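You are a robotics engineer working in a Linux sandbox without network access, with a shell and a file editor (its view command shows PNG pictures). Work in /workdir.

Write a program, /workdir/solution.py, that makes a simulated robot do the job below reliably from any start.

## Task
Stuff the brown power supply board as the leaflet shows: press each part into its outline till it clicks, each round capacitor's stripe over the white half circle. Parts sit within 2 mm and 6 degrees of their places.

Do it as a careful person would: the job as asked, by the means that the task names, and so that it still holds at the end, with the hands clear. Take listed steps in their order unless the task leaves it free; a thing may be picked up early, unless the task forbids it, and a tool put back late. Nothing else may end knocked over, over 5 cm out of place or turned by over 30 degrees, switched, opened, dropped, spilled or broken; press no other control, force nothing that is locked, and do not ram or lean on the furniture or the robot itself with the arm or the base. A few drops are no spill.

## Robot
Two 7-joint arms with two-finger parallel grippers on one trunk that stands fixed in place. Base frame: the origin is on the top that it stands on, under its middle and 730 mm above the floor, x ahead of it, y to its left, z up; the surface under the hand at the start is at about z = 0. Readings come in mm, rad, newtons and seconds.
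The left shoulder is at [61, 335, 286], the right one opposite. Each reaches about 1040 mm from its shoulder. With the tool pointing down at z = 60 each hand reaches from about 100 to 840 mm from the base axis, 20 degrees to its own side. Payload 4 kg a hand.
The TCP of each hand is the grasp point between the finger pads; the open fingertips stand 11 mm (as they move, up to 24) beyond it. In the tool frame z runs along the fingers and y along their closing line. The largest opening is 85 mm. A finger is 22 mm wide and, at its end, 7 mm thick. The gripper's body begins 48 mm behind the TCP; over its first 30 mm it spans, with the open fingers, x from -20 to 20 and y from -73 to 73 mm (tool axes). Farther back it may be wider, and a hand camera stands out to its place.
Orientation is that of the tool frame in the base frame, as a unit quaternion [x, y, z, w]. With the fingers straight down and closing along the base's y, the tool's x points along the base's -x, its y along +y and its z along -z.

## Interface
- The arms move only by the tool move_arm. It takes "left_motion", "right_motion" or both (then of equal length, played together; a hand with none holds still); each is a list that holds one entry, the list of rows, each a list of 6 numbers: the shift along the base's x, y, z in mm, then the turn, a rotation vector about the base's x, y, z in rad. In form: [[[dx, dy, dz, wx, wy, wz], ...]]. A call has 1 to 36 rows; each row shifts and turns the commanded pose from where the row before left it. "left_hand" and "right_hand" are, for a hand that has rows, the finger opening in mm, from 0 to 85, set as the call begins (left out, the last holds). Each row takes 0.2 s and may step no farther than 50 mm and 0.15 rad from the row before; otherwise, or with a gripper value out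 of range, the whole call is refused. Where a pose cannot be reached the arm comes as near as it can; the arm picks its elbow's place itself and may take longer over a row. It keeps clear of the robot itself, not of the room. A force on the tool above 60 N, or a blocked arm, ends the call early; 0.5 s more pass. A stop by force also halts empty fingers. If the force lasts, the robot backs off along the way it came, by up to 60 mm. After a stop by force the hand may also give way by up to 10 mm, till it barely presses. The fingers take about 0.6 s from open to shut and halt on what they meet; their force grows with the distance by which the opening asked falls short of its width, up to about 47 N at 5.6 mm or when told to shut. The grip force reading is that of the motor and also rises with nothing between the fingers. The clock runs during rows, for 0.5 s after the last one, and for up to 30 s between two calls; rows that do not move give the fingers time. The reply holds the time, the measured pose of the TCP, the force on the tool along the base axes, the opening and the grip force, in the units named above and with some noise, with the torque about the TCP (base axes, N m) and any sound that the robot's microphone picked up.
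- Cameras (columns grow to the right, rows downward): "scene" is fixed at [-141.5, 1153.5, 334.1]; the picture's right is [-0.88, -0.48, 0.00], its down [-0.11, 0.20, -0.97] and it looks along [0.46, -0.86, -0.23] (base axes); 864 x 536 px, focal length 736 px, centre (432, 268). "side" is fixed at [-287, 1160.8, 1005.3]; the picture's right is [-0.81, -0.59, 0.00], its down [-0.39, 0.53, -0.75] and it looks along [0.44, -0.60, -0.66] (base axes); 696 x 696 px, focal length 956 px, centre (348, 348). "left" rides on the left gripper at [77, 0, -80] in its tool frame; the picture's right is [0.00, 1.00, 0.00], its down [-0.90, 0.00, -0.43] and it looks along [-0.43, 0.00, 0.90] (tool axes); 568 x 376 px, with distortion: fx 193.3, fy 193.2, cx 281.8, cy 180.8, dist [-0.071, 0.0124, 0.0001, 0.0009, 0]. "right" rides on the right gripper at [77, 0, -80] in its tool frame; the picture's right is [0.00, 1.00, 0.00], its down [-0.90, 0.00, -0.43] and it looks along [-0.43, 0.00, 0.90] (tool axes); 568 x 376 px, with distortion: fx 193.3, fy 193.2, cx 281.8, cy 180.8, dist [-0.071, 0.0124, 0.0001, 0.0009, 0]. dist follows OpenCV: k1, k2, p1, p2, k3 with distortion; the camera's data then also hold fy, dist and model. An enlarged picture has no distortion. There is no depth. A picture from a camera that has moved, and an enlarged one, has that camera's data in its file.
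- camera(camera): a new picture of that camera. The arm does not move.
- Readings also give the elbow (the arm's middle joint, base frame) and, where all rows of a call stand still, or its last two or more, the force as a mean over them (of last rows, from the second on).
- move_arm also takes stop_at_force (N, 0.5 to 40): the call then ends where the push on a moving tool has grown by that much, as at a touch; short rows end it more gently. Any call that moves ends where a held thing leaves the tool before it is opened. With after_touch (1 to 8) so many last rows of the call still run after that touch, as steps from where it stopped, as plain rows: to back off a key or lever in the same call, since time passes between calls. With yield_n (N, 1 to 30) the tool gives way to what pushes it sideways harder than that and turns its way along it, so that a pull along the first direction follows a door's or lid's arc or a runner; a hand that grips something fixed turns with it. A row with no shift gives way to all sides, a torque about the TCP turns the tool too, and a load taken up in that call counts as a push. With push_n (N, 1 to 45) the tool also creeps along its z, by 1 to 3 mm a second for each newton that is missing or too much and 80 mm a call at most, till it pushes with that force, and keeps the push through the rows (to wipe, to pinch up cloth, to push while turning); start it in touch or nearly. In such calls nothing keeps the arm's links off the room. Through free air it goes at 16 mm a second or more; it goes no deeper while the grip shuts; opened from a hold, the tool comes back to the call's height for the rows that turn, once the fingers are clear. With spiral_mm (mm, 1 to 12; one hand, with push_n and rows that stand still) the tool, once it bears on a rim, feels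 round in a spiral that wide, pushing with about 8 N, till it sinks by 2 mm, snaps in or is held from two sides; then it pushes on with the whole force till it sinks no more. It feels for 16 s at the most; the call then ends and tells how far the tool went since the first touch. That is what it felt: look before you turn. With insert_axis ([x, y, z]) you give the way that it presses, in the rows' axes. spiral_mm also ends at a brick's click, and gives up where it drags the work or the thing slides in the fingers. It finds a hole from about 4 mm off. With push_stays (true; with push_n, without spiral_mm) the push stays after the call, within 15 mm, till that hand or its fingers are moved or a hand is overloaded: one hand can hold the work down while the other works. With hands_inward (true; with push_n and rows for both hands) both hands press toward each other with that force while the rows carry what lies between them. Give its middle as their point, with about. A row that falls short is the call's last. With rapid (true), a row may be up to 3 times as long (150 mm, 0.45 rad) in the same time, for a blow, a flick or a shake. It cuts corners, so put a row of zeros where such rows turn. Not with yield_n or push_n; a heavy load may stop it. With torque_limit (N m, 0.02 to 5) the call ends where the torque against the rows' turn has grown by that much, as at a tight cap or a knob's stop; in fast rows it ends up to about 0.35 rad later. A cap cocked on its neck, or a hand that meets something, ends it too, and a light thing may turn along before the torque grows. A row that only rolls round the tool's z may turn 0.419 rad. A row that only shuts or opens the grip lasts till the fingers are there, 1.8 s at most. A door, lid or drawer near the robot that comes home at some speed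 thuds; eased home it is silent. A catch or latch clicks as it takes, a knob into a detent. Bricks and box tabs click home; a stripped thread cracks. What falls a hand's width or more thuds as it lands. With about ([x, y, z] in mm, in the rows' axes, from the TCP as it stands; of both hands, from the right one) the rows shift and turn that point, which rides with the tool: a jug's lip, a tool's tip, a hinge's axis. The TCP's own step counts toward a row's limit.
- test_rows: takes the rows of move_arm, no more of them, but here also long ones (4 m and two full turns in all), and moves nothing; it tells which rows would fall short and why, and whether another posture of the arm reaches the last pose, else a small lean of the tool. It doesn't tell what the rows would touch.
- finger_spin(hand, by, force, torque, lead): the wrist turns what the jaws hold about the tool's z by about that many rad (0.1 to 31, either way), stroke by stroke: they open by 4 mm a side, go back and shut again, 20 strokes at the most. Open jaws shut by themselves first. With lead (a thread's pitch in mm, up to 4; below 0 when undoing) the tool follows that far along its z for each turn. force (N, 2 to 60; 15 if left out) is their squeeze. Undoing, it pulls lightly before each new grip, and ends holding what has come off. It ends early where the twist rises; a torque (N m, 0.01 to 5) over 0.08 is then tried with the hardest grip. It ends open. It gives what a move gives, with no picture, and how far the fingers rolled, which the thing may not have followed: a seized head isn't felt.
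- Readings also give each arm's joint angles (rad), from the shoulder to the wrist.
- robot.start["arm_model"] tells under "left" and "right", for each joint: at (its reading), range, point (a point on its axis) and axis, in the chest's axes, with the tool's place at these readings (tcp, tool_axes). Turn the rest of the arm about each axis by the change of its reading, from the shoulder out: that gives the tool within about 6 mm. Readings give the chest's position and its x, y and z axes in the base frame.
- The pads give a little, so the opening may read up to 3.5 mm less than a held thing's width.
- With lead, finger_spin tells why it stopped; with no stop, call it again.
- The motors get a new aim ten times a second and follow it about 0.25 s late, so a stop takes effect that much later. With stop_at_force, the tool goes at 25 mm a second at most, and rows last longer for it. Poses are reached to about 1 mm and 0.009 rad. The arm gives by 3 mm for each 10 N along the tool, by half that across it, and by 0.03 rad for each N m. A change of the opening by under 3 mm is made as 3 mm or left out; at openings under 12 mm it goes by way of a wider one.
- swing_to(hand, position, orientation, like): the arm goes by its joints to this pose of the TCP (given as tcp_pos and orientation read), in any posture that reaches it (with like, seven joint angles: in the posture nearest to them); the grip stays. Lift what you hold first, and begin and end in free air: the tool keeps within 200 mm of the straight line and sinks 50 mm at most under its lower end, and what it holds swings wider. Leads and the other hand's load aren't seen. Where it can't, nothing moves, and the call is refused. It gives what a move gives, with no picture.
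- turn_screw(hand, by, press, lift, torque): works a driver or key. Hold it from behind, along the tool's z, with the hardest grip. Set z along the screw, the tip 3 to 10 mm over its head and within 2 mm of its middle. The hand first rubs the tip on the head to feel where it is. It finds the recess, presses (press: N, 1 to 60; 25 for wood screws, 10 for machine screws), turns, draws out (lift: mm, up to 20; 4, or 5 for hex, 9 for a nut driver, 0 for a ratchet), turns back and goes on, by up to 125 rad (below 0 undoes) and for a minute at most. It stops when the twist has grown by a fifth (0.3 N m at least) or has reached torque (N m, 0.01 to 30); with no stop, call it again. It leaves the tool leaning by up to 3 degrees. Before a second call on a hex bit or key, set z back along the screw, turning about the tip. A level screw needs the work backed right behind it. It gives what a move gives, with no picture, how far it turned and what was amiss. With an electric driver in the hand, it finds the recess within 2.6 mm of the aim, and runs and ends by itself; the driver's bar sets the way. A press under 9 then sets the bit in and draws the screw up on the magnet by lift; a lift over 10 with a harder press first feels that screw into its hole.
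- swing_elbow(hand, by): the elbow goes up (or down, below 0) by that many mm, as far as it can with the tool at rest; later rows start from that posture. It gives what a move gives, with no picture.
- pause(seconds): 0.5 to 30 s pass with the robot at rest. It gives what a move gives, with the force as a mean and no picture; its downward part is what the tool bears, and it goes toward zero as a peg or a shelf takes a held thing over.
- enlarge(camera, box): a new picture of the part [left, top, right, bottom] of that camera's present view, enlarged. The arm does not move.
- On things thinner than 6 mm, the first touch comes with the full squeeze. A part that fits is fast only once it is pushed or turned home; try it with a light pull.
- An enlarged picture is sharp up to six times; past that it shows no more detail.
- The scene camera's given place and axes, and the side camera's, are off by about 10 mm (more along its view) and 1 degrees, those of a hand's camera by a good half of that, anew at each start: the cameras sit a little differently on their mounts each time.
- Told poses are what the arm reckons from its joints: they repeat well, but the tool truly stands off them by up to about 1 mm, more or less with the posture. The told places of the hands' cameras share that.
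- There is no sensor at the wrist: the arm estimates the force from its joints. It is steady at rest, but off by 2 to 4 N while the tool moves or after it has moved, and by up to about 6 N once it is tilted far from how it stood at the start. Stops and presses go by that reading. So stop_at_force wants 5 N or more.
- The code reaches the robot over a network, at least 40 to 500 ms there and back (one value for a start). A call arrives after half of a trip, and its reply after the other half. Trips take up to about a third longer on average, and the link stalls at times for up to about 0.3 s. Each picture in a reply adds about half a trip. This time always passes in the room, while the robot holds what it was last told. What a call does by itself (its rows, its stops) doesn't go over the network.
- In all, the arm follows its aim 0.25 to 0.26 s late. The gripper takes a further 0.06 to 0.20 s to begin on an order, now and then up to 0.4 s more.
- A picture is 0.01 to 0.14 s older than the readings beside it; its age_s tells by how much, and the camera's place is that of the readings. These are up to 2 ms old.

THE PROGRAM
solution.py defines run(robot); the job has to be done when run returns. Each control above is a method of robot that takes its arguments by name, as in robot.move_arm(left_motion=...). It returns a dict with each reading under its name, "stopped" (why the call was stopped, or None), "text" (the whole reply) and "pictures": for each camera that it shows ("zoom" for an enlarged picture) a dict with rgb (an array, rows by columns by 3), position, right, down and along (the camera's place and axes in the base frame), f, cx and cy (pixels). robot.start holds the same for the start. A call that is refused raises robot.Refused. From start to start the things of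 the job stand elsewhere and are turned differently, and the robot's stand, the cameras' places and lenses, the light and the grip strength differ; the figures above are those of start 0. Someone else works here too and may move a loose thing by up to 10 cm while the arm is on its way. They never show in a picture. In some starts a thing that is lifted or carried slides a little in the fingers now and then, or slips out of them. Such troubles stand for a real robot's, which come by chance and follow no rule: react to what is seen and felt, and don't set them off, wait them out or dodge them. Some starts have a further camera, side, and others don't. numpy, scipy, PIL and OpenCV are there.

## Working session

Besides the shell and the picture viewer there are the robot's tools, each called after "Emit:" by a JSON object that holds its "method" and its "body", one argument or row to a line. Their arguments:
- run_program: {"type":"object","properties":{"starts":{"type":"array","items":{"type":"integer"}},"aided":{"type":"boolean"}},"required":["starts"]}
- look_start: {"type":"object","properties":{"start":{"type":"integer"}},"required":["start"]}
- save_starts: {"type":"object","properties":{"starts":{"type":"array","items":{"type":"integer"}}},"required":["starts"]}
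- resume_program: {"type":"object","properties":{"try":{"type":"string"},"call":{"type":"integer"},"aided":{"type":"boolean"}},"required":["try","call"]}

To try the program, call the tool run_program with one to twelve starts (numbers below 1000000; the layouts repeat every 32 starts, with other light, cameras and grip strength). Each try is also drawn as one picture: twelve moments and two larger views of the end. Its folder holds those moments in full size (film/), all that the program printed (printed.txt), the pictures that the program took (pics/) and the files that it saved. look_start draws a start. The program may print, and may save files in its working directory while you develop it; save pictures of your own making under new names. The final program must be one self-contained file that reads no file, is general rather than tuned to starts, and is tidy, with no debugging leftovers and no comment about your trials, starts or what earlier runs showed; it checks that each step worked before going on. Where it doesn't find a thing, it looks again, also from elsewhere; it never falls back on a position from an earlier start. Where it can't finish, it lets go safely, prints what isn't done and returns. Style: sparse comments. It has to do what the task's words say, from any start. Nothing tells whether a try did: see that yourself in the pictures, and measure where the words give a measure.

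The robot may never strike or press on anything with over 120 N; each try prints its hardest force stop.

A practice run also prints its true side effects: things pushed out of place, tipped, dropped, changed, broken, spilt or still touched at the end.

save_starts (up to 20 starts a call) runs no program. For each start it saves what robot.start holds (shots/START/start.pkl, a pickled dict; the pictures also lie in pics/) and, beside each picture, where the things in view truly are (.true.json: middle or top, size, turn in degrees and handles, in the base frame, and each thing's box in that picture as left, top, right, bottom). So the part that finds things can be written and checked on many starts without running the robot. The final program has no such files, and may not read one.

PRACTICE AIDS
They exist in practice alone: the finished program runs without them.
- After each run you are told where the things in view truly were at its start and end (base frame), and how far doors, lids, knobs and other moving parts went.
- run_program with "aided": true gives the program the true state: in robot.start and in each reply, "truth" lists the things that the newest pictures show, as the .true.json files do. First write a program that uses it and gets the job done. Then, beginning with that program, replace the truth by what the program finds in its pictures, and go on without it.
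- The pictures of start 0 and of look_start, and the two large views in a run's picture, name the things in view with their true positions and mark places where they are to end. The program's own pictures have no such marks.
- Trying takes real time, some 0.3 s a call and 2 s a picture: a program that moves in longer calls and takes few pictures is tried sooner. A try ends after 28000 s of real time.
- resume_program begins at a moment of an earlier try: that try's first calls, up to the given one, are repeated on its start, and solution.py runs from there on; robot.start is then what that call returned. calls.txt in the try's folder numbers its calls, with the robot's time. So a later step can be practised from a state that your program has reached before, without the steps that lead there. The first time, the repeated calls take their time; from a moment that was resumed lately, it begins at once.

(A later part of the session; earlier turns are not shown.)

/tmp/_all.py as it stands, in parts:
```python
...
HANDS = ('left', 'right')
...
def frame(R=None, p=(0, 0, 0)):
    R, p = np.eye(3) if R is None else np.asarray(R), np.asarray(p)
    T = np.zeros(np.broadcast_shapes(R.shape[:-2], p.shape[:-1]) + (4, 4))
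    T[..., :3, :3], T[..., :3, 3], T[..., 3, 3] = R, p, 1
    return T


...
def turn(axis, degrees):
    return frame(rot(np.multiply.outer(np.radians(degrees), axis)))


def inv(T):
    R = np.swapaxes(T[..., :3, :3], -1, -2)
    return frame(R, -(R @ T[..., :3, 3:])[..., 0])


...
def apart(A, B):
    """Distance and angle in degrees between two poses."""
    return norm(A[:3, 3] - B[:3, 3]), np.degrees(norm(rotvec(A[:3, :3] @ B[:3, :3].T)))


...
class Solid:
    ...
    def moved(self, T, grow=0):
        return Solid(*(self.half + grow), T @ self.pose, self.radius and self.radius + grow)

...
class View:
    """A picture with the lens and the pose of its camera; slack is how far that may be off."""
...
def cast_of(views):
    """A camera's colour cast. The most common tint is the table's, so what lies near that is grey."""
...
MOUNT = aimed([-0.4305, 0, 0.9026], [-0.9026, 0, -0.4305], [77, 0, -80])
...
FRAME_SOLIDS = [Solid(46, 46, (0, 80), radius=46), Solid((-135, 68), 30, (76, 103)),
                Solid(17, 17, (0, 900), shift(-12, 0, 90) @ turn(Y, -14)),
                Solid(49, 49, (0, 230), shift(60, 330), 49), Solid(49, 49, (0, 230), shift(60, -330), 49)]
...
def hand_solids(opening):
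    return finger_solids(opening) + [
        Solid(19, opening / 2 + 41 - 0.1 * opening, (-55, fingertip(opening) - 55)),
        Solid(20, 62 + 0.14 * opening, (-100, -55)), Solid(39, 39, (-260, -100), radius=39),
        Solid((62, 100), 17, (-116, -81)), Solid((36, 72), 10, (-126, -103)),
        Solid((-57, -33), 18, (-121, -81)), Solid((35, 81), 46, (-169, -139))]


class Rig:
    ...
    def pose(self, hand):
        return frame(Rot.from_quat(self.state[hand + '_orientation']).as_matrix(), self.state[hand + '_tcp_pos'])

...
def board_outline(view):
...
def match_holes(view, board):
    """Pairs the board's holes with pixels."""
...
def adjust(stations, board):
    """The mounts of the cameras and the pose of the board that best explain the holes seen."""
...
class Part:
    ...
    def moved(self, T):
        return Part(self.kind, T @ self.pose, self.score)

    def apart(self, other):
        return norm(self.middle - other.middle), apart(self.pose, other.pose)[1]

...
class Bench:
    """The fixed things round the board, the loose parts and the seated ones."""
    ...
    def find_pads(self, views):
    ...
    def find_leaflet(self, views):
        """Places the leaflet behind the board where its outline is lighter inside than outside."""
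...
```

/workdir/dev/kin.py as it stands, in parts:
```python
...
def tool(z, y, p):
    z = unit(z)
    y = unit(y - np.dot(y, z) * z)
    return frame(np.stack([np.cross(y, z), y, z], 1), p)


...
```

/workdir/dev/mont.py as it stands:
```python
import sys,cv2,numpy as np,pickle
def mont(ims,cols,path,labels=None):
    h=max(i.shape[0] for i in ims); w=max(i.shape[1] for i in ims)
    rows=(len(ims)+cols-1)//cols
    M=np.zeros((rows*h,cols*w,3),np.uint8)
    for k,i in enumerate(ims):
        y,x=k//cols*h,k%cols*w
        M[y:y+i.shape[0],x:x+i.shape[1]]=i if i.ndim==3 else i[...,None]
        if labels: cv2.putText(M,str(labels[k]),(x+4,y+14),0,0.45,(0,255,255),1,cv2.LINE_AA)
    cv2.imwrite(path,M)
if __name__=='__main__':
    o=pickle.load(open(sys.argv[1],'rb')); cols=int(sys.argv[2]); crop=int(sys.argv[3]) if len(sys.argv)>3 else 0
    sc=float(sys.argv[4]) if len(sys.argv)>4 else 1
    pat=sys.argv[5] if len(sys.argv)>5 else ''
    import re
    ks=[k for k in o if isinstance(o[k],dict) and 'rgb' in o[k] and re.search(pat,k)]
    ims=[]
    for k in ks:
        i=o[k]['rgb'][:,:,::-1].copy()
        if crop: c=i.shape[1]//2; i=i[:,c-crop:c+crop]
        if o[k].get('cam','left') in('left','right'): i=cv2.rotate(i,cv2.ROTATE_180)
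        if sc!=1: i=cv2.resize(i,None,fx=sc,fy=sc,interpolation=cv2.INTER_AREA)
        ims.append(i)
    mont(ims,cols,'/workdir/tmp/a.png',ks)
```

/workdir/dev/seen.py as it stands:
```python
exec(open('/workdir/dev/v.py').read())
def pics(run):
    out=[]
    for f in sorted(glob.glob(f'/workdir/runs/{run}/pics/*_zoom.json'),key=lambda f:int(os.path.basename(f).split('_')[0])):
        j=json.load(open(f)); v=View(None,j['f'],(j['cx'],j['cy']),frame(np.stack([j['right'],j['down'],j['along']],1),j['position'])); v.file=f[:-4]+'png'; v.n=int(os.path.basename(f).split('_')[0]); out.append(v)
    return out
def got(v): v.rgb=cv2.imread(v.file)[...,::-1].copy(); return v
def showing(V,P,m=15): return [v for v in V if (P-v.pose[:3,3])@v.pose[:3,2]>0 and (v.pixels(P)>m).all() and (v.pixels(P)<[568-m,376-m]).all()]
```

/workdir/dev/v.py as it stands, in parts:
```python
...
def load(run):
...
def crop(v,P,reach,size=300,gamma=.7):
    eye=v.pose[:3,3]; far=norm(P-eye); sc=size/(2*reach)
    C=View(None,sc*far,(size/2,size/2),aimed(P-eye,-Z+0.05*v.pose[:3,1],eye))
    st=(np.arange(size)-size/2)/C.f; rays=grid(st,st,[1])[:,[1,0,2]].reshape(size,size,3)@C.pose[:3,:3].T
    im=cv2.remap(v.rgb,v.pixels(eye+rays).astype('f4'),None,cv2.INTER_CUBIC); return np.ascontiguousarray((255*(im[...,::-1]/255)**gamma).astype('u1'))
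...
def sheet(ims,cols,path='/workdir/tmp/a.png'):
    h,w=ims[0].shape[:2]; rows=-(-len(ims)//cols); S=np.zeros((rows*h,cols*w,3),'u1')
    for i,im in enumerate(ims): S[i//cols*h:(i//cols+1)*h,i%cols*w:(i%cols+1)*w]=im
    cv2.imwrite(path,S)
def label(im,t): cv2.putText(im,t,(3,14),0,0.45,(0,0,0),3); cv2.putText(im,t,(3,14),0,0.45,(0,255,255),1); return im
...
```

```bash
cd /workdir && cat dev/v.py dev/hooks.py; cat build.sh; cat runs/046_start3545/printed.txt | tail -30; ls runs/046_start3545; tail -5 runs/046_start3545/calls.txt
```

```text
import sys,os,glob,pickle,time
_src=''.join(open(f).read() for f in sorted(glob.glob('/workdir/src/[a-z]_*.py')))
open('/tmp/_all.py','w').write(_src)
exec(compile(_src,'/tmp/_all.py','exec'))
sys.path.insert(0,'/workdir/dev')
from mont import mont
np.set_printoptions(suppress=True,precision=2,linewidth=200)
def debug(*a): print(*a)
def record(*a): pass
def load(run):
    vs=[]
    with open(f'/workdir/runs/{run}/views.pkl','rb') as f:
        while True:
            try: d=pickle.load(f)
            except EOFError: break
            v=View.__new__(View); v.__dict__.update(d); vs.append(v)
            if 'raw' in d: v.solids=[Solid(*h,p,r) for h,p,r in d['raw']]
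            if 'balls' in d:
                v.solids=[x.moved(v.tool) for x in hand_solids(v.opening)]+FRAME_SOLIDS
                for (P,r),h in zip(v.balls,HANDS):
                    P=P[0]; v.solids+=[Solid(r, r, (-r, norm(P[b] - P[a]) + r), aimed(P[b] - P[a], X + 0.3 * Y, P[a])) for a, b, r in [(0, 7, 52), (7, 13, 46)]+[(13,17,60)]*(h!=v.hand)]
    return vs
def cal(run): return pickle.load(open(f'/workdir/runs/{run}/cal.pkl','rb'))
def upright(v,size=376,gamma=.7):
    d=v.pixels(v.pose[:3,3]+v.pose[:3,:3]@np.r_[(np.array([284,188])-v.centre)/v.f,1]*170+[[0,0,0],[0,0,10]]); d=d[1]-d[0]
    a=np.degrees(np.arctan2(d[0],-d[1])) if norm(d)>8 else 0
    M=cv2.getRotationMatrix2D((284,188),a,size/376); M[0,2]-=284-size/2; M[1,2]-=188-size/2
    return M
def draw(v,shape,T,size=376,gamma=.7,zoom=1,col=(0,0,255),center=None):
    P=apply(T,shape.middle) if center is None else center
    eye=v.pose[:3,3]; far=norm(P-eye); sc=size/(2*shape.reach+10)*zoom
    C=View(None,sc*far,(size/2,size/2),aimed(P-eye,-Z+0.05*v.pose[:3,1],eye))
    st=(np.arange(size)-size/2)/C.f; rays=grid(st,st,[1])[:,[1,0,2]].reshape(size,size,3)@C.pose[:3,:3].T
    im=cv2.remap(v.rgb,v.pixels(eye+rays).astype('f4'),None,cv2.INTER_CUBIC); im=np.ascontiguousarray((255*(im[...,::-1]/255)**gamma).astype('u1'))
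    e=shape.aspect((eye-P)@T[:3,:3],30)[1]
    for p in C.pixels(apply(T,e[:,:3])): cv2.circle(im,(int(p[0]*16),int(p[1]*16)),12,col,-1,cv2.LINE_AA,4)
    return im
def lying(kind,c,yaw,tilt=90):
    R=turn(Z,yaw-90*kind.round)@turn(X,tilt)@(turn(Z,90) if kind.round else np.eye(4))
    return shift(*c)@R@shift(*-(kind.middle-[0,0,2]))
def crop(v,P,reach,size=300,gamma=.7):
    eye=v.pose[:3,3]; far=norm(P-eye); sc=size/(2*reach)
    C=View(None,sc*far,(size/2,size/2),aimed(P-eye,-Z+0.05*v.pose[:3,1],eye))
    st=(np.arange(size)-size/2)/C.f; rays=grid(st,st,[1])[:,[1,0,2]].reshape(size,size,3)@C.pose[:3,:3].T
    im=cv2.remap(v.rgb,v.pixels(eye+rays).astype('f4'),None,cv2.INTER_CUBIC); return np.ascontiguousarray((255*(im[...,::-1]/255)**gamma).astype('u1'))
def mosaic(vs,plane,xs,ys,gamma=.7):
    G=apply(plane,grid(xs,ys,[0])).reshape(len(xs),len(ys),3)
    out=np.zeros(G.shape,'u1'); best=np.full(G.shape[:2],1e9)
    for v in vs:
        im,seen=v.flat(plane,xs,ys)
        eye=v.pose[:3,3]; d=norm(G[...,:2]-eye[:2],axis=2)
        s=G[::4,::4]; hid=np.zeros(s.shape[:2],bool)
        for so in [x.moved(v.tool,3) for x in hand_solids(v.opening)[:8]]+FRAME_SOLIDS: hid|=so.entry(eye,s-eye)<1
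        hid=cv2.resize(hid.astype('u1'),G.shape[1::-1],interpolation=0)
        d=d+1000.*hid+(2000 if v.f<300 else 0)
        m=seen&(d<best); out[m]=im[m]; best[m]=d[m]
    return np.ascontiguousarray((255*(out[::-1,::-1,::-1]/255)**gamma).astype('u1'))
def wire(v,solids,gamma=.55,cols=[(0,0,255),(0,255,0),(255,0,0),(255,0,255),(0,200,255)],im=None):
    if im is None: im=np.ascontiguousarray((255*(v.rgb[...,::-1]/255)**gamma).astype('u1'))
    for k,s in enumerate(solids):
        C=grid(*[(-h,h) for h in s.half])
        for i in range(8):
            for b in (1,2,4):
                if not i&b:
                    L=np.linspace(C[i],C[i|b],max(2,int(norm(C[i]-C[i|b])/(900/v.f)))); W=apply(s.pose,L); W=W[(W-v.pose[:3,3])@v.pose[:3,2]>20]
                    for p in v.pixels(W):
                        if abs(p).max()<2000: cv2.circle(im,(int(p[0]*16),int(p[1]*16)),10,cols[k%len(cols)],-1,cv2.LINE_AA,4)
    return im

import json
def truth(s):
    out={}
    for f in glob.glob(f'/workdir/shots/{s}/pics/*.true.json'):
        for t in json.load(open(f))['things']: out[(t['name'],tuple(t['centre']))]=t
    names={k.name:key for key,k in KINDS.items()}
    return [(names[t['name']],t) for t in out.values() if t['name'] in names]
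def whiten(vs):
    for h in HANDS:
        mine=[v for v in vs if v.hand==h]
        px=np.vstack([cv2.blur(v.rgb,(5,5))[::8,::8] for v in mine]); hu,sa,br=hues(px,np.ones(3)); w=np.median(px[(sa<0.2)&(br>70)&(br<235)],0)
        for v in mine: v.white=w/w.mean()
def surveyed(s,run='017'):
    r='%s_start%d'%(run,s); vs=[v for v in load(r) if v.tag.startswith('survey')]; whiten(vs)
    b=Bench(cal(r)['board']); tiles=[v for v in vs if v.f>300]
    b.find_pads(tiles); b.find_leaflet([v for v in vs if v.f<300]); return b,tiles,vs
def censused(s,run='020'):
    r='%s_start%d'%(run,s); L=load(r); vs=[v for v in L if v.tag=='survey']; whiten(vs)
    global debug; d=debug; debug=lambda *a:0
    b=Bench(cal(r)['board']); tiles=[v for v in vs if v.f>300]
    b.find_pads(tiles); b.find_leaflet([v for v in vs if v.f<300]); debug=d
    G={}
    for v in L:
        if v.tag.startswith('clue'): G.setdefault(v.tag,[]).append(v)
    loose=[Part(KINDS[k],T,sc) for k,T,sc in pickle.load(open(f'/workdir/runs/{r}/loose.pkl','rb'))]
    return b,tiles,[(t.split()[2],float(t.split()[3]),np.array(t.split()[4:],float),V) for t,V in G.items()],loose
STARTS=[0,2,4,5,6,7,8,9,11,12]
def allcases(starts=None,name='cases'):
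    C=pickle.load(open(f'/workdir/tmp/{name}.pkl','rb'))
    for s in starts or STARTS:
        d,G=pickle.load(open(f'/workdir/tmp/case{s}.pkl','rb')); b=Bench.__new__(Bench); b.__dict__.update(d)
        for c,g in zip([c for c in C if c['s']==s],G): yield c,b,g[3]
class FakeRobot:
    def __init__(self,s): self.start=pickle.load(open(f'/workdir/shots/{s}/start.pkl','rb'))
def planning(s,run='020'):
    d,G=pickle.load(open(f'/workdir/tmp/case{s}.pkl','rb')); b=Bench(d['board']); b.pads,b.leaflet=d['pads'],d['leaflet']
    b.loose=[b.settled(Part(KINDS[k],T,sc)) for k,T,sc in pickle.load(open(f'/workdir/runs/{run}_start{s}/loose.pkl','rb'))]
    rig=Rig(FakeRobot(s)); rig.room=b.room(); return rig,b,Planner(rig,b)
def fits(run):
    out=[]
    with open(f'/workdir/runs/{run}/fits.pkl','rb') as f:
        while True:
            try: out.append(pickle.load(f))
            except EOFError: break
    return out
def views_n(run,ns):
    out={}
    with open(f'/workdir/runs/{run}/views.pkl','rb') as f:
        while len(out)<len(set(ns)):
            try: d=pickle.load(f)
            except EOFError: break
            if d['n'] in ns:
                v=View.__new__(View); v.__dict__.update(d); v.solids=[Solid(*h,p,r) for h,p,r in d['raw']]; out[d['n']]=v
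    return out
def sheet(ims,cols,path='/workdir/tmp/a.png'):
    h,w=ims[0].shape[:2]; rows=-(-len(ims)//cols); S=np.zeros((rows*h,cols*w,3),'u1')
    for i,im in enumerate(ims): S[i//cols*h:(i//cols+1)*h,i%cols*w:(i%cols+1)*w]=im
    cv2.imwrite(path,S)
def label(im,t): cv2.putText(im,t,(3,14),0,0.45,(0,0,0),3); cv2.putText(im,t,(3,14),0,0.45,(0,255,255),1); return im
def benched(run):
    c=cal(run); b=Bench(c['board'])
    for k,L in c['fixed'].items(): setattr(b,k,[Solid(*h,p,r) for h,p,r in L])
    return b
def tagged(run,test):
    out={}
    with open(f'/workdir/runs/{run}/views.pkl','rb') as f:
        last=None
        while True:
            try: d=pickle.load(f)
            except EOFError: break
            if test(d):
                v=View.__new__(View); v.__dict__.update(d); v.solids=[Solid(*h,p,r) for h,p,r in d['raw']]
                out.setdefault(d['tag'],[]).append(v)
    return out


import time as _time, pickle as _pickle
_LOG = open('log.txt', 'w')
_TRACE = open('trace.txt', 'w')
_TAG = ['']
_TRUTH = [None]
_N = [0]
np.set_printoptions(suppress=True, precision=2, linewidth=250)


def debug(*a):
    print(*a, file=_LOG, flush=True)


def trace(name, arguments, state):
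    _N[0] += 1
    hand = arguments.get('hand') or ('left' if 'left_motion' in arguments else 'right' if 'right_motion' in arguments else 'left')
    rows = np.array(arguments.get(hand + '_motion', [[[0] * 6]]))[0]
    print(_N[0], state['time'], name, hand, len(rows), rows.sum(0), {k: v for k, v in arguments.items() if 'motion' not in k and k not in ('hand', 'like', 'orientation', 'position')},
          state[hand + '_tcp_pos'], state[hand + '_contact_force'], state[hand + '_grip_width'], state['stopped'],
          [l for l in state['text'].splitlines() if 'heard' in l or 'first touch' in l or 'short' in l], file=_TRACE, flush=True)


def _packed(view):
    d = dict(view.__dict__); d['raw'] = [(s.half, s.pose, s.radius) for s in d.pop('solids')]
    return d


def record(view, reply):
    _N[0] += 1
    _TRUTH[0] = reply.get('truth')
    view.tag, view.n, view.truth = _TAG[0], _N[0], reply.get('truth')
    with open('views.pkl', 'ab') as f:
        _pickle.dump(_packed(view), f)


def keep(part, views, prior):
    with open('fits.pkl', 'ab') as f:
        _pickle.dump((_TAG[0], _N[0], part.kind.label, part.pose, part.score, [(v.n, v.slack) for v in views], prior.pose), f)


def versus(part):
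    truth = _TRUTH[0]
    if isinstance(truth, dict):
        truth = truth.get('things')
    best = min([t for t in truth or [] if t['name'] == part.kind.name], key=lambda t: norm(part.middle - t['centre']), default=None)
    return '#%d' % _N[0] + ('' if best is None else ' err %s' % (apply(part.pose, (part.kind.hull.min(0) + part.kind.hull.max(0)) / 2) - best['centre']).round(1))


def dump(job):
    rig = job.rig
    _pickle.dump(dict(mount=rig.mount, board=job.bench.board, white=rig.white, loose=[(p.kind.label, p.pose, p.score) for p in job.bench.loose], fixed={k: [(s.half, s.pose, s.radius) for s in getattr(job.bench, k)] for k in ('pads', 'leaflet')}, n=_N[0]), open('cal.pkl', 'wb'))
    debug('lacking', job.scout.lacking(), '#', _N[0], 't', rig.state['time'])
#!/bin/sh
cd /workdir; cat src/[a-z]_*.py dev/hooks.py $1 > solution.py; python3 -c "import ast;ast.parse(open('solution.py').read())"
Setback with a blue relay: the left arm was stopped: stopped (left hand): the held thing left the tool; the commanded pose is now the measured one.
Setback with a short white header: the taking hand did not get hold.
Setback with a black round capacitor: the left arm was stopped: stopped (left hand): the held thing left the tool; the commanded pose is now the measured one.
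Setback with a black round capacitor: the right arm was stopped: stopped (right hand): the held thing left the tool; the commanded pose is now the measured one.
Setback with a copper line choke: a part does not lie as it did.
Setback with a small teal transformer: the right arm was stopped: stopped (right hand): the held thing left the tool; the commanded pose is now the measured one.
Stopped: a small teal transformer was not found.
Not seated: small teal transformer, big brown round capacitor, finned heat sink, finned heat sink
calls.txt
film
film.png
pics
printed.txt
solution.py
2263 4939.2 s enlarge
2264 4949.5 s move_arm
2265 4950.4 s swing_to
2266 4953.6 s swing_to
2267 4957.3 s swing_to
```

```bash
cd /workdir && cat src/d_rig.py src/e_board.py
```

```text
# The robot

MOUNT = aimed([-0.4305, 0, 0.9026], [-0.9026, 0, -0.4305], [77, 0, -80])
HAND_BALLS = np.array([(0, 0, 6, 24), (0, 22, -28, 28), (0, -22, -28, 28), (0, 42, -70, 33), (0, -42, -70, 33),
                       (0, 0, -115, 44), (81, 0, -98, 28), (-45, 0, -100, 27), (58, 24, -154, 32),
                       (58, -24, -154, 32)], float)
ARM_RADII = np.r_[np.full(7, 56), np.full(6, 48), np.full(4, 45)]
FRAME_SOLIDS = [Solid(46, 46, (0, 80), radius=46), Solid((-135, 68), 30, (76, 103)),
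                Solid(17, 17, (0, 900), shift(-12, 0, 90) @ turn(Y, -14)),
                Solid(49, 49, (0, 230), shift(60, 330), 49), Solid(49, 49, (0, 230), shift(60, -330), 49)]
KEEP_OFF = FRAME_SOLIDS + [FRAME_SOLIDS[2].moved(np.eye(4), 26)]
SWIVELS = np.array([0, 0.35, -0.35, 0.75, -0.75])


def fingertip(opening):
    return np.sqrt(57.5 ** 2 - (37 - (85.4 - opening) / 2) ** 2) - 33


def finger_solids(opening):
    tip, h = fingertip(opening), opening / 2
    return [Solid(x, (side * (h + near), side * (h + far)), (tip - top, tip - end))
            for x, near, far, top, end in [(11, 0, 7, 38, 0), (8, 7, 13.5, 40, 6), (14, 0, 33, 55, 38)]
            for side in (1, -1)]


def hand_solids(opening):
    return finger_solids(opening) + [
        Solid(19, opening / 2 + 41 - 0.1 * opening, (-55, fingertip(opening) - 55)),
        Solid(20, 62 + 0.14 * opening, (-100, -55)), Solid(39, 39, (-260, -100), radius=39),
        Solid((62, 100), 17, (-116, -81)), Solid((36, 72), 10, (-126, -103)),
        Solid((-57, -33), 18, (-121, -81)), Solid((35, 81), 46, (-169, -139))]


class Rig:
    """Moves the arms clear of the room and of each other, and takes pictures."""

    def __init__(self, robot):
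        self.robot, self.state, self.heard = robot, robot.start, ''
        self.chain = {h: Chain(robot.start['arm_model'][h], robot.start['chest position']) for h in HANDS}
        self.mount = {h: MOUNT for h in HANDS}
        self.lens = {h: robot.start['pictures'][h] for h in HANDS}
        self.white = {h: np.ones(3) for h in HANDS}
        self.room, self.load, self.focus = [], {h: None for h in HANDS}, np.array([350, 200, 0])
        self.rest = {h: self.chain[h].sign * [side * 0.75, 0.1, 0, 2.0, 0, 1.04, 0] for h, side in zip(HANDS, (1, -0.3))}

    def pose(self, hand):
        return frame(Rot.from_quat(self.state[hand + '_orientation']).as_matrix(), self.state[hand + '_tcp_pos'])

    def joints(self, hand):
        return np.array(self.state[hand + '_joint angles'])

    def force(self, hand):
        return np.array(self.state[hand + '_contact_force'])

    def opening(self, hand):
        return self.state[hand + '_grip_width']

    def call(self, name, **arguments):
        self.state = getattr(self.robot, name)(**arguments)
        trace(name, arguments, self.state)
        self.heard += ''.join(line for line in self.state['text'].lower().splitlines() if 'heard' in line)
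        for hand in HANDS:
            if self.load[hand]:
                self.focus = self.pose(hand)[:3, 3]
            if self.opening(hand) < 4:
                self.load[hand] = None
        return self.state['stopped']

    def holding(self, hand):
        """The part in a hand, in the tool's frame."""
        if self.load[hand] is None:
            raise Trouble('a part slipped out')
        return self.load[hand]

    def rows(self, hand, rows, opening=None, **options):
        if opening is not None:
            options[hand + '_hand'] = float(np.clip(opening, 0, 85))
        return self.call('move_arm', **{hand + '_motion': [np.asarray(rows, float).tolist()]}, **options)

    def step(self, hand, by, pace=40, rest=1, **options):
        by = np.r_[by, np.zeros(6 - len(by))]
        count = int(min(36 - rest, max(1, np.ceil(norm(by[:3]) / pace), np.ceil(norm(by[3:]) / 0.12))))
        return self.rows(hand, [by / count] * count + [np.zeros(6)] * rest, **options)

    def line(self, hand, goal, pace=40, rest=1, **options):
        now = self.pose(hand)
        by = np.r_[goal[:3, 3] - now[:3, 3], rotvec(goal[:3, :3] @ now[:3, :3].T)]
        return self.step(hand, by, pace, rest, **options)

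    def fingers(self, hand, opening, rest=4):
        return self.rows(hand, np.zeros((rest, 6)), opening)

    def balls(self, hand, Q):
        T, P, _ = self.chain[hand].forward(Q)
        links = [P[:, a, None] + np.linspace(0, 1, n, endpoint=last)[:, None] * (P[:, b] - P[:, a])[:, None]
                 for a, b, n, last in [(1, 3, 7, False), (3, 5, 6, False), (5, 6, 4, True)]]
        load = self.load[hand]
        balls = np.vstack([HAND_BALLS, HAND_BALLS[0] if load is None else np.r_[load.middle, load.kind.reach]])
        return np.concatenate(links + [apply(T, balls[:, :3])], 1), np.r_[ARM_RADII, balls[:, 3]]

    def solids(self, hand):
        P = self.chain[hand].forward(self.joints(hand))[1][0]
        links = [Solid(r, r, (-r, norm(P[b] - P[a]) + r), aimed(P[b] - P[a], X + 0.3 * Y, P[a])) for a, b, r in [(1, 3, 52), (3, 5, 46)]]
        return links + [s.moved(self.pose(hand)) for s in hand_solids(self.opening(hand))]

    def gaps(self, hand, Q, other=None, at_work=False):
        """How far each posture keeps from the room, the robot and the other arm, by default in its rest."""
        P, r = self.balls(hand, Q)
        arm, bulk = np.s_[2:len(ARM_RADII) if at_work else None], np.r_[13:len(ARM_RADII), len(ARM_RADII) + 3:len(r) - 1]
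        gap = np.minimum((clearance(self.room + KEEP_OFF, P[:, arm], 120) - r[arm]).min(1),
                         (clearance(FRAME_SOLIDS, P[:, bulk], 120) - r[bulk]).min(1))
        gap = np.minimum(gap, (norm(P[:, :5, None] - P[:, None, 13:], axis=3) - r[:5, None] - r[13:]).min((1, 2)))
        beside, radii = self.balls(OTHER[hand], self.rest[OTHER[hand]] if other is None else other)
        return np.minimum(gap, (norm(P[:, :, None] - beside[0], axis=3) - r[:, None] - radii).min((1, 2)) - 10)

    def postures(self, hand, goals, margin=12, other=None, travel=1.0):
        """The best posture for each goal, and its cost, which is infinite where there is none."""
        chain, goals = self.chain[hand], np.reshape(goals, (-1, 4, 4))
        Q = chain.guesses(goals, SWIVELS)
        cost = 2.5 * np.abs(SWIVELS).repeat(2) + np.tile([0, 2.5], len(SWIVELS))
        cost = cost + travel * np.abs(Q - self.joints(hand)).max(2)
        edge = np.minimum(Q - chain.low, chain.high - Q)
        cost = cost + 6 * np.maximum(0.35 - edge, 0).sum(2) + 4 * np.maximum(0.3 - np.abs(Q[..., 5]), 0)
        i, j = np.nonzero(edge.min(2) > 0.03)
        fine = np.zeros(cost.shape, bool)
        if len(i):
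            Q[i, j], ok = chain.solve(goals[i], Q[i, j], rounds=7)
            fine[i, j] = ok & (self.gaps(hand, Q[i, j], other) > margin)
        cost[~fine] = np.inf
        return Q[np.arange(len(Q)), cost.argmin(1)], cost.min(1)

    def follow(self, hand, q, goal):
        """The postures on a straight line of the tool from a posture to a goal, or None if it can't follow it."""
        chain = self.chain[hand]
        begin = chain.forward(q)[0][0]
        far, angle = apart(begin, goal)
        path = [q]
        for T in between(begin, goal, np.linspace(0, 1, int(max(far / 30, angle / 10)) + 2)[1:]):
            q, ok = chain.solve(T, path[-1], margin=0.04, rounds=8)
            if not ok[0]:
                return None
            path.append(q[0])

    def route(self, hand, goal, margin=22):
        chain, start, other = self.chain[hand], self.joints(hand), self.joints(OTHER[hand])
        ends = np.array([start, goal])
        slack = np.minimum(self.gaps(hand, ends, other) - 4, margin)

        def free(a, b):
            Q = np.linspace(a, b, int(np.abs(a - b).max() / 0.05) + 3)
            away = np.abs(Q[:, None] - ends).max(2)
            return (self.gaps(hand, Q, other) > np.minimum((slack + 40 * away).min(1), margin)).all()

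        def through(nodes):
            nodes = np.vstack([ends, nodes[self.gaps(hand, nodes, other) > slack.min()]])
            length, checked = norm(nodes[:, None] - nodes, axis=2) + 0.5, set()
            for _ in range(120):
                total, before = dijkstra(length, indices=0, return_predecessors=True)
                if np.isinf(total[1]):
                    break
                way = [1]
                while way[0]:
                    way.insert(0, before[way[0]])
                for edge in zip(way, way[1:]):
                    if edge not in checked and not free(*nodes[list(edge)]):
                        length[edge] = 0
                        break
                    checked.add(edge)
                else:
                    return list(nodes[way[1:]])
            return None

        def detours():
            # A part is carried low over the bench where that can be done.
            for spread in (25, 80) if self.load[hand] else ():
                seeds = np.linspace(start, goal, 50)
                low = chain.forward(seeds)[0]
                low[:, :3, 3] = np.c_[RANDOM.normal(low[:, :2, 3], spread), RANDOM.uniform(125, 195, len(low))]
                nodes, ok = chain.solve(low, seeds)
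                yield np.vstack([ends.mean(0), nodes[ok]])
            seeds = np.repeat([start, goal, ends.mean(0)], 4, 0)
            raised = chain.forward(seeds)[0]
            raised[:, :3, 3] += np.tile([(0, 0, 50), (0, 0, 130), (-60, 0, 220), (60, 0, 220)], (3, 1))
            nodes = chain.solve(raised, seeds)[0]
            for spread in (0, 0.3, 0.6):
                more = np.vstack([ends, nodes[self.gaps(hand, nodes, other) > slack.min()]])
                more = more[RANDOM.integers(len(more), size=int(spread * 80))]
                nodes = np.vstack([nodes, np.clip(RANDOM.normal(more, spread), chain.low + 0.1, chain.high - 0.1)])
                yield nodes

        return [goal] if free(start, goal) else next(filter(None, map(through, detours())), None)

    def swing(self, hand, goal, depth=0):
        chain, start = self.chain[hand], self.joints(hand)
        path = chain.forward(np.linspace(start, goal, 15))[0]
        P = path[:, :3, 3]
        wide = P[[0, -1], 2].min() - P[:, 2].min() > 25 or norm(P - np.linspace(P[0], P[-1], 15), axis=1).max() > 130
        if not wide or depth > 2:
            try:
                return self.call('swing_to', hand=hand, position=P[-1].tolist(), like=goal.tolist(),
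                                 orientation=Rot.from_matrix(path[-1, :3, :3]).as_quat().tolist())
            except self.robot.Refused as refusal:
                debug('refused', hand, start, goal, refusal)
                if depth > 1:
                    return next(filter(None, (self.line(hand, T, rest=0) for T in path[2::4])), None)
        return self.swing(hand, (start + goal) / 2, depth + 1) or self.swing(hand, goal, depth + 1)

    def park(self, hand):
        """Sends an arm to its rest, and first the other one if that is in its way."""
        for h in [hand] if self.route(hand, self.rest[hand]) else [OTHER[hand], hand]:
            self.travel(h, self.rest[h], shove=False)

    def travel(self, hand, q, shove=True):
        """Goes to a posture through free air. The other arm makes room if it is empty."""
        goal, other = self.chain[hand].forward(q)[0][0], OTHER[hand]
        if np.abs(q - self.joints(hand)).max() < 0.02:
            return
        shove, Q = shove and self.load[other] is None, np.linspace(self.joints(hand), q, 12)[2:]
        blocked = shove and (self.gaps(hand, Q, self.joints(other)) < np.minimum(self.gaps(hand, Q), 45) - 1).any()
        way = None if blocked else self.route(hand, q)
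        if way is None and shove:
            self.park(other)
            way = self.route(hand, q)
        if way is None:
            debug('noway', hand, self.joints(hand).tolist(), q.round(3).tolist(), self.joints(other).tolist(), [self.load[h] is not None for h in HANDS])
            raise Trouble(f'the {hand} arm finds no free way')
        for posture in way:
            stopped = self.swing(hand, posture)
            if stopped:
                raise Trouble(f'the {hand} arm was stopped: {stopped}')
        far, angle = apart(self.pose(hand), goal)
        if far > 8 or angle > 3:
            raise Trouble(f'the {hand} arm fell short')

    def reach(self, hand, goals, extra=0):
        """Goes to the cheapest of some poses, and tells which."""
        Q, cost = self.postures(hand, goals)
        cost = cost + extra
        best = np.argmin(cost)
        if np.isinf(cost[best]):
            raise Trouble(f'the {hand} arm does not reach there')
        self.travel(hand, Q[best])
        return best

    def viewpoints(self, hand, target, sights, distance, rolls=range(0, 360, 30)):
        """Tool poses from which the hand's camera looks at a point along given lines of sight."""
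        sights = unit(np.reshape(sights, (-1, 3)))
        cameras = aimed(sights, X + 0.3 * Y, target - distance * sights)
        return (cameras[:, None] @ turn(Z, np.array(rolls)) @ turn(X, -14) @ inv(self.mount[hand])).reshape(-1, 4, 4)

    def picture(self, hand, box=None):
        reply = self.robot.camera(camera=hand) if box is None else self.robot.enlarge(camera=hand, box=box)
        data = reply['pictures'][hand if box is None else 'zoom']
        axes = Rot.from_matrix(np.stack([data['right'], data['down'], data['along']], 1)).as_matrix()
        tool = frame(axes @ MOUNT[:3, :3].T, self.pose(hand)[:3, 3])
        view = View(data['rgb'], data['f'], (data['cx'], data['cy']), tool @ self.mount[hand], data.get('dist'))
        view.hand, view.tool, view.white = hand, tool, self.white[hand]
        view.solids = self.solids(hand) + self.solids(OTHER[hand]) + FRAME_SOLIDS
        record(view, reply)
        return view

    def close_ups(self, hand, P, zoom=6):
        """Enlarged pictures that together cover some points."""
        lens = self.lens[hand]
        wide = View(lens['rgb'], lens['f'], (lens['cx'], lens['cy']), self.pose(hand) @ self.mount[hand], lens.get('dist'))
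        size = np.array(wide.rgb.shape[1::-1])
        pixels, half = np.clip(wide.pixels(P), 0, size), size / zoom / 2
        spans = []
        for low, high, h, limit in zip(pixels.min(0), pixels.max(0), half, size):
            count = int(np.ceil((high - low - 0.15 * h) / (1.85 * h)))
            middles = np.linspace(low + h, high - h, count) if count > 1 else [(low + high) / 2]
            spans.append(np.clip(middles, h, limit - h))
        return [self.picture(hand, [int(round(v)) for v in (*(m - half), *(m + half))]) for m in grid(*spans)]

    def glance(self, hand, place, reach):
        far = norm(place - apply(self.pose(hand), self.mount[hand][:3, 3]))
        return self.close_ups(hand, place[None], zoom=min(6, 0.85 * far / (reach + 10)))[0]


# The board, and the cameras' mounts as measured on its holes

BOARD_SIZE, BOARD_TOP = np.array([250, 170]), 30.3


def slant(bearings, tilts):
    """Directions that lean from straight down, in degrees."""
    a, b = np.radians(grid(np.atleast_1d(bearings), np.atleast_1d(tilts))).T
    return np.stack([np.cos(a) * np.sin(b), np.sin(a) * np.sin(b), -np.cos(b)], 1)


def board_outline(view):
    xs, ys = np.arange(50, 700, 2.0), np.arange(-500, 900, 2.0)
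    image, seen = view.flat(shift(z=BOARD_TOP), xs, ys)
    r, g, b = np.log(image / cast_of([view]) + 8).transpose(2, 0, 1)
    mask = (seen & (r - g > 0.08) & (r - g < 0.65) & (g - b > 0.28)).astype('u1')
    mask = cv2.morphologyEx(mask, cv2.MORPH_CLOSE, np.ones((3, 3)))
    mask = cv2.drawContours(mask, cv2.findContours(mask, cv2.RETR_EXTERNAL, cv2.CHAIN_APPROX_SIMPLE)[0], -1, 1, -1)
    mask = cv2.morphologyEx(mask, cv2.MORPH_OPEN, cv2.getStructuringElement(cv2.MORPH_ELLIPSE, (29, 29)))
    for contour in cv2.findContours(mask, cv2.RETR_EXTERNAL, cv2.CHAIN_APPROX_SIMPLE)[0]:
        corners = cv2.boxPoints(cv2.minAreaRect(contour))[:, ::-1] * 2 + [xs[0], ys[0]]
        long, short = sorted(np.diff(corners[:3], axis=0), key=norm, reverse=True)
        if np.allclose([norm(long), norm(short)], BOARD_SIZE, rtol=0.13) and 4 * cv2.contourArea(contour) > 0.7 * BOARD_SIZE.prod():
            return aimed(Z, np.r_[short * np.sign(short[0]), 0], np.r_[corners.mean(0), BOARD_TOP])
    return None


def dark_holes(view, board, step=0.25, half=8):
    """Where the picture shows dark dots in light rings, on the board's plane."""
    xs, ys = np.arange(-160, 160, step), np.arange(-120, 120, step)
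    image, seen = view.flat(board, xs, ys)
    blue = image[..., 2].astype('f4')
    radius = norm(np.mgrid[-half:half + 1, -half:half + 1], axis=0) * step
    disc = radius < 1.8
    pattern = cv2.GaussianBlur((radius > 1.15).astype('f4'), (0, 0), 1.2)
    pattern, disc = (pattern - pattern[disc].mean()) * disc, (disc / disc.sum()).astype('f4')
    spread = np.sqrt(np.maximum(cv2.filter2D(blue ** 2, -1, disc) - cv2.filter2D(blue, -1, disc) ** 2, 0) + 20)
    match = cv2.filter2D(blue, -1, pattern / norm(pattern)) / spread * np.sqrt(disc.max())
    match *= cv2.erode(seen.astype('u1'), np.ones((21, 21)), borderValue=0)
    i, j = np.nonzero((match == cv2.dilate(match, np.ones((11, 11)))) & (match > 0.68))
    fine = [vertex(match[i - a, j - b], match[i, j], match[i + a, j + b]) for a, b in ((1, 0), (0, 1))]
    return np.c_[xs[i] + fine[0] * step, ys[j] + fine[1] * step]


def match_holes(view, board):
    """Pairs the board's holes with pixels."""
    dots = dark_holes(view, board)
    best, guesses = (np.zeros((0, 3)), np.zeros((0, 2))), []
    if len(dots) < 8:
        return best
    for scale in np.arange(0.86, 1.15, 0.02):
        scaled = (dots - dots.mean(0)) * scale + dots.mean(0)
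        shifts = (HOLES[:, None, :2] - scaled).reshape(-1, 2)
        shifts = shifts[norm(shifts, axis=1) < 45]
        votes = (norm(shifts[:, None] - shifts, axis=2) < 2.2).sum(1)
        guesses += [(votes[i], scaled + shifts[i]) for i in np.argsort(-votes)[:2]]
    for _, moved in sorted(guesses, key=lambda g: -g[0])[:6]:
        for tolerance in (2.4, 2.2, 1.8, 1.2, 0.8):
            gap = norm(moved[:, None] - HOLES[:, :2], axis=2)
            near, close = gap.argmin(1), gap.min(1) < tolerance
            if close.sum() < 8:
                break
            A = np.c_[dots, np.ones(len(dots))]
            moved = A @ np.linalg.lstsq(A[close], HOLES[near[close], :2], rcond=None)[0]
        if close.sum() >= max(8, len(best[0]) + 1):
            best = HOLES[near[close]], view.pixels(apply(board, np.c_[dots, np.zeros(len(dots))][close]))
    return best


def adjust(stations, board):
    """The mounts of the cameras and the pose of the board that best explain the holes seen."""
    scale = np.r_[np.ones(3), np.full(3, 0.01)]
    start = frame(board[:3, :3], np.r_[board[:2, 3], BOARD_TOP])
    prior = np.r_[[12, 12, 12, 1.5, 1.5, 1.5] * 2, 30, 30, 0.4, 0.1, 0.1, 10, [0.3, 0.3, 0.3, 0.05, 0.05, 0.05] * len(stations)]

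    def unpack(v):
        v = v.reshape(-1, 6) * scale
        return {h: nudged(MOUNT, v[i]) for i, h in enumerate(HANDS)}, nudged(start, v[2]), v[3:]

    def errors(v):
        mounts, board, offsets = unpack(v)
        out = [v / prior]
        for station, offset in zip(stations, offsets):
            for view, holes, pixels in station:
                view.pose = nudged(view.tool, offset) @ mounts[view.hand]
                miss = (view.pixels(apply(board, holes)) - pixels).ravel() / 0.35
                out.append(miss / (1 + miss ** 2 / 4) ** 0.25)
        return np.concatenate(out)

    result = least_squares(errors, np.zeros(len(prior)), max_nfev=12)
    debug('adjust', [sum(len(s[1]) for s in st) for st in stations], 'rms', np.sqrt(np.mean(result.fun[len(prior):] ** 2)) * 0.35, result.x[:18], np.abs(result.x[18:]).reshape(-1, 6).max(0))
    return unpack(result.x)[:2]


def find_board(rig):
    for hand, x, y in [('left', 340, 350), ('left', 340, 520), ('left', 340, 180), ('right', 340, 0), ('right', 340, -200)]:
        rig.fingers(hand, 85, rest=1)
        rig.reach(hand, rig.viewpoints(hand, np.array([x, y, 0]), -Z, 430))
        board = board_outline(rig.picture(hand))
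        if board is not None:
            return board
    raise Trouble('the board was not found')


def calibrate(rig, board):
    stations = []
    for hand in HANDS:
        rig.fingers(hand, 85, rest=1)
        patch = apply(board, grid([-115 if hand == 'left' else -30, 110], [-62, 62], [0]))
        poses = rig.viewpoints(hand, patch.mean(0), np.r_[[-Z], slant(range(0, 360, 45), [25, 42])], 260)
        poses = poses[poses[:, 2, 3] > 150]
        used, good = [], 0
        while good < 3:
            if len(used) > 7:
                raise Trouble(f'the {hand} camera does not make out the holes of the board')
            novelty = [np.minimum(norm(rotvec(poses[:, :3, :3] @ T[:3, :3].T), axis=1), 1.5)
                       + 2 * np.minimum(norm(poses[:, :3, 2] - T[:3, 2], axis=1), 0.6) for T in used]
            used.append(poses[rig.reach(hand, poses, -4 * np.min(novelty, 0) if used else 0)])
            rig.call('pause', seconds=0.5)
            views = rig.close_ups(hand, patch, zoom=4)
            if not stations:
                board = max((board, board @ turn(Z, 180)), key=lambda B: sum(len(match_holes(v, B)[0]) for v in views))
            station = [(v, *match_holes(v, board)) for v in views]
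            if sum(len(s[1]) for s in station) >= 14:
                stations.append([s for s in station if len(s[1])])
                good += 1
                if good != 2:
                    rig.mount, board = adjust(stations, board)
    return board
```

```bash
cd /workdir && ls runs/046_start3545/pics | head -40; cat runs/046_start3545/pics/1767_zoom.json; head -60 runs/046_start3545/calls.txt | tr '\n' ';'; echo; cat runs/046_start3201/printed.txt
```

```text
000_left.json
000_left.png
000_right.json
000_right.png
000_scene.json
000_scene.png
000_side.json
000_side.png
003_left.json
003_left.png
008_zoom.json
008_zoom.png
009_zoom.json
009_zoom.png
010_zoom.json
010_zoom.png
011_zoom.json
011_zoom.png
012_zoom.json
012_zoom.png
013_zoom.json
013_zoom.png
018_zoom.json
018_zoom.png
019_zoom.json
019_zoom.png
020_zoom.json
020_zoom.png
021_zoom.json
021_zoom.png
023_zoom.json
023_zoom.png
024_zoom.json
024_zoom.png
028_zoom.json
028_zoom.png
029_zoom.json
029_zoom.png
030_zoom.json
030_zoom.png
{"position": [266.0, -23.9, 177.7], "right": [-0.9126, -0.341, 0.2258], "down": [-0.2029, 0.857, 0.4737], "along": [-0.355, 0.3865, -0.8513], "f": 814.7, "cx": 285.7, "cy": 392.5, "age_s": 0.015}1 0.8 s move_arm;2 4.6 s swing_to;3 4.8 s camera;4 5.9 s move_arm;5 7.8 s swing_to;6 8.9 s pause;7 9.1 s enlarge;8 9.4 s enlarge;9 9.6 s enlarge;10 9.9 s enlarge;11 10.1 s enlarge;12 10.4 s enlarge;13 22.8 s swing_to;14 25.6 s swing_to;15 26.8 s pause;16 27.0 s enlarge;17 27.3 s enlarge;18 27.6 s enlarge;19 27.9 s enlarge;20 28.2 s enlarge;21 28.5 s enlarge;22 34.0 s swing_to;23 35.2 s pause;24 35.4 s enlarge;25 35.7 s enlarge;26 35.9 s enlarge;27 36.2 s enlarge;28 38.5 s move_arm;29 42.3 s swing_to;30 43.4 s pause;31 43.6 s enlarge;32 43.9 s enlarge;33 53.8 s swing_to;34 58.0 s swing_to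;35 59.2 s pause;36 59.4 s enlarge;37 59.7 s enlarge;38 61.3 s swing_to;39 65.4 s swing_to;40 66.5 s pause;41 66.7 s enlarge;42 67.1 s enlarge;43 72.2 s swing_to;44 73.4 s pause;45 73.6 s enlarge;46 73.8 s enlarge;47 74.1 s enlarge;48 74.4 s enlarge;49 74.6 s camera;50 77.2 s swing_to;51 78.5 s pause;52 78.7 s enlarge;53 79.0 s enlarge;54 79.3 s enlarge;55 79.5 s enlarge;56 79.8 s camera;57 82.4 s swing_to;58 84.2 s swing_to;59 85.4 s pause;60 85.5 s enlarge;
Setback with a green round capacitor: the right arm was stopped: stopped (right hand): the held thing left the tool; the commanded pose is now the measured one.
Setback with a big brown round capacitor: a part cannot be seated as it is held.
Setback with a big brown round capacitor: a held part is not made out.
Setback with a big brown round capacitor: a grip missed.
Setback with a big brown round capacitor: a part does not lie as it did.
Stopped: a big brown round capacitor was not found.
Not seated: big brown round capacitor, finned heat sink, finned heat sink
```

```bash
cd /workdir && cat > dev/replay.py <<'E'
exec(open('/workdir/dev/seen.py').read())
def allpics(run):
    out=[]
    for f in sorted(glob.glob(f'/workdir/runs/{run}/pics/*.json'),key=lambda f:int(os.path.basename(f).split('_')[0])):
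        n,cam=os.path.basename(f)[:-5].split('_')[:2]
        if cam not in ('zoom','left','right') or 'true' in f or int(n)==0: continue
        j=json.load(open(f)); R=Rot.from_matrix(np.stack([j['right'],j['down'],j['along']],1)).as_matrix()
        v=View(None,j['f'],(j['cx'],j['cy']),frame(R,j['position']),j.get('dist')); v.file=f[:-4]+'png'; v.n=int(n); v.cam=cam
        v.tool=v.pose@inv(MOUNT); v.white=np.ones(3); out.append(v)
    return out
def stations_of(V):
    G=[]
    for v in V:
        if G and max(apart(G[-1][0].tool,v.tool))<0.6: G[-1].append(v)
        else: G.append([v])
    return G
def recal(run,nl=3):
    V=allpics(run); G=stations_of(V)
    board=board_outline(got(G[0][0])); st=[]; mount={h:MOUNT for h in HANDS}
    for i,g in enumerate(G[1:7]):
        hand=HANDS[i>=nl]
        for v in g: got(v); v.hand=hand; v.pose=v.tool@mount[hand]
        if not st: board=max((board,board@turn(Z,180)),key=lambda B:sum(len(match_holes(v,B)[0]) for v in g))
        s=[(v,*match_holes(v,board)) for v in g]; st.append([x for x in s if len(x[1])])
        if i%3!=1: mount,board=adjust(st,board)
    b=Bench(board); white={}; tiles=[]; wide=[]
    for i,g in enumerate(G[7:15]):
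        for v in g:
            got(v); v.hand='right' if i<4 else 'left'; v.pose=v.tool@mount[v.hand]; (tiles if v.cam=='zoom' else wide).append(v)
    for h in HANDS:
        white[h]=cast_of([v for v in tiles+wide if v.hand==h])
        for v in tiles+wide:
            if v.hand==h: v.white=white[h]
    b.find_pads(tiles); b.find_leaflet(wide)
    def use(v,hand,opening=85):
        got(v); v.hand=hand; v.pose=v.tool@mount[hand]; v.white=white[hand]
        v.solids=[s.moved(v.tool) for s in hand_solids(opening)]+FRAME_SOLIDS; return v
    return {v.n:v for v in V},b,use
E
cat > tmp/t1.py <<'E'
exec(open('/workdir/dev/replay.py').read())
V,b,use=recal('046_start3545')
P=np.array([216,10,11.])
for n,v in V.items():
    if n>1700 and v.f>600 and showing([v],P,60): print(n,v.f,v.pose[:3,3],v.pose[:3,2],v.tool[:3,1])
ims=[label(crop(use(V[n],'right'),P,25,380),str(n)) for n in (1767,1770,1773,1996,1999,2002,2045,2051,2057)]
sheet(ims,3)
E
export OMP_NUM_THREADS=1 OPENBLAS_NUM_THREADS=1; python3 tmp/t1.py
```

```text
adjust [127] rms 0.0953266158007655 [ 2.81 -3.29 -8.86 -0.02 -0.39  0.24  0.   -0.    0.    0.    0.    0.   -4.89 -6.59 -0.01  0.    0.    0.34] [0.   0.   0.01 0.   0.   0.  ]
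adjust [127, 143, 93] rms 0.09417454373904156 [ 8.13 -1.21 -9.   -0.05 -0.29  0.55  0.   -0.   -0.    0.   -0.   -0.   -2.28  5.54  0.03 -0.04 -0.01 -0.31] [0.1  0.06 0.18 0.01 0.01 0.02]
adjust [127, 143, 93, 59] rms 0.09224286841476775 [ 8.1  -1.21 -9.   -0.06 -0.28  0.59  3.77 -0.21 -9.37 -0.43  0.79 -0.15 -0.   -0.    0.02 -0.01 -0.   -0.04] [0.1  0.06 0.18 0.01 0.   0.02]
adjust [127, 143, 93, 59, 54, 57] rms 0.09172580077340109 [ 8.21 -1.22 -8.92 -0.05 -0.26  0.63  3.09 -0.7  -8.93 -0.4   0.7  -0.02 -0.49  0.2   0.04 -0.02  0.06 -0.05] [0.53 0.4  0.21 0.01 0.05 0.04]
pad [377.5   33.25   0.  ] 138.0 268.5 0.034847685789251674
pad [-224.75   34.75    0.  ] 136.4999999999999 268.5 0.034847685789251674
leaflet [101.95 187.04  -2.39] 0.5989273
1751 750.0 [344.9 -31.5 389.7] [ 0.05  0.23 -0.97] [-0.97  0.22  0.  ]
1767 814.7 [266.  -23.9 177.7] [-0.36  0.39 -0.85] [-0.91 -0.34  0.23]
1770 805.5 [130.6 -50.  153.7] [ 0.71  0.33 -0.63] [-0.29  0.94  0.17]
1773 811.7 [ 215.2 -126.3  115.9] [ 0.08  0.92 -0.37] [-0.94  0.2   0.28]
1807 748.6 [184.1  27.  389.8] [ 0.23  0.08 -0.97] [-0.29  0.96  0.01]
1948 747.9 [238.3  43.8 390.8] [ 0.18 -0.18 -0.97] [ 0.69  0.73 -0.01]
1996 831.7 [238.9 -37.4 177.2] [-0.11  0.51 -0.85] [-0.96  0.18  0.23]
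1999 834.6 [122.  -43.3 153.6] [ 0.71  0.33 -0.63] [-0.29  0.94  0.17]
2002 834.6 [ 215.7 -126.4  115.8] [ 0.08  0.93 -0.37] [-0.94  0.19  0.28]
2045 658.1 [239.6 -44.  177.4] [-0.23  0.51 -0.83] [-0.95 -0.31  0.07]
2051 664.8 [123.7 -45.6 154.1] [ 0.71  0.33 -0.63] [-0.29  0.94  0.18]
2057 658.7 [337.9 -59.9 113.6] [-0.81  0.46 -0.36] [-0.49 -0.87 -0.02]
2132 750.8 [164.5  25.6 391.5] [ 0.07 -0.24 -0.97] [ 0.96  0.29 -0.  ]
2147 709.4 [170.9 234.5 389.8] [ 0.16  0.18 -0.97] [-0.73  0.68 -0.  ]
2226 748.6 [154.9 -10.9 390. ] [ 0.16  0.18 -0.97] [-0.73  0.68  0.01]
2242 750.0 [ 186.  -192.7  390.1] [ 0.23  0.07 -0.97] [-0.3   0.96  0.  ]
```

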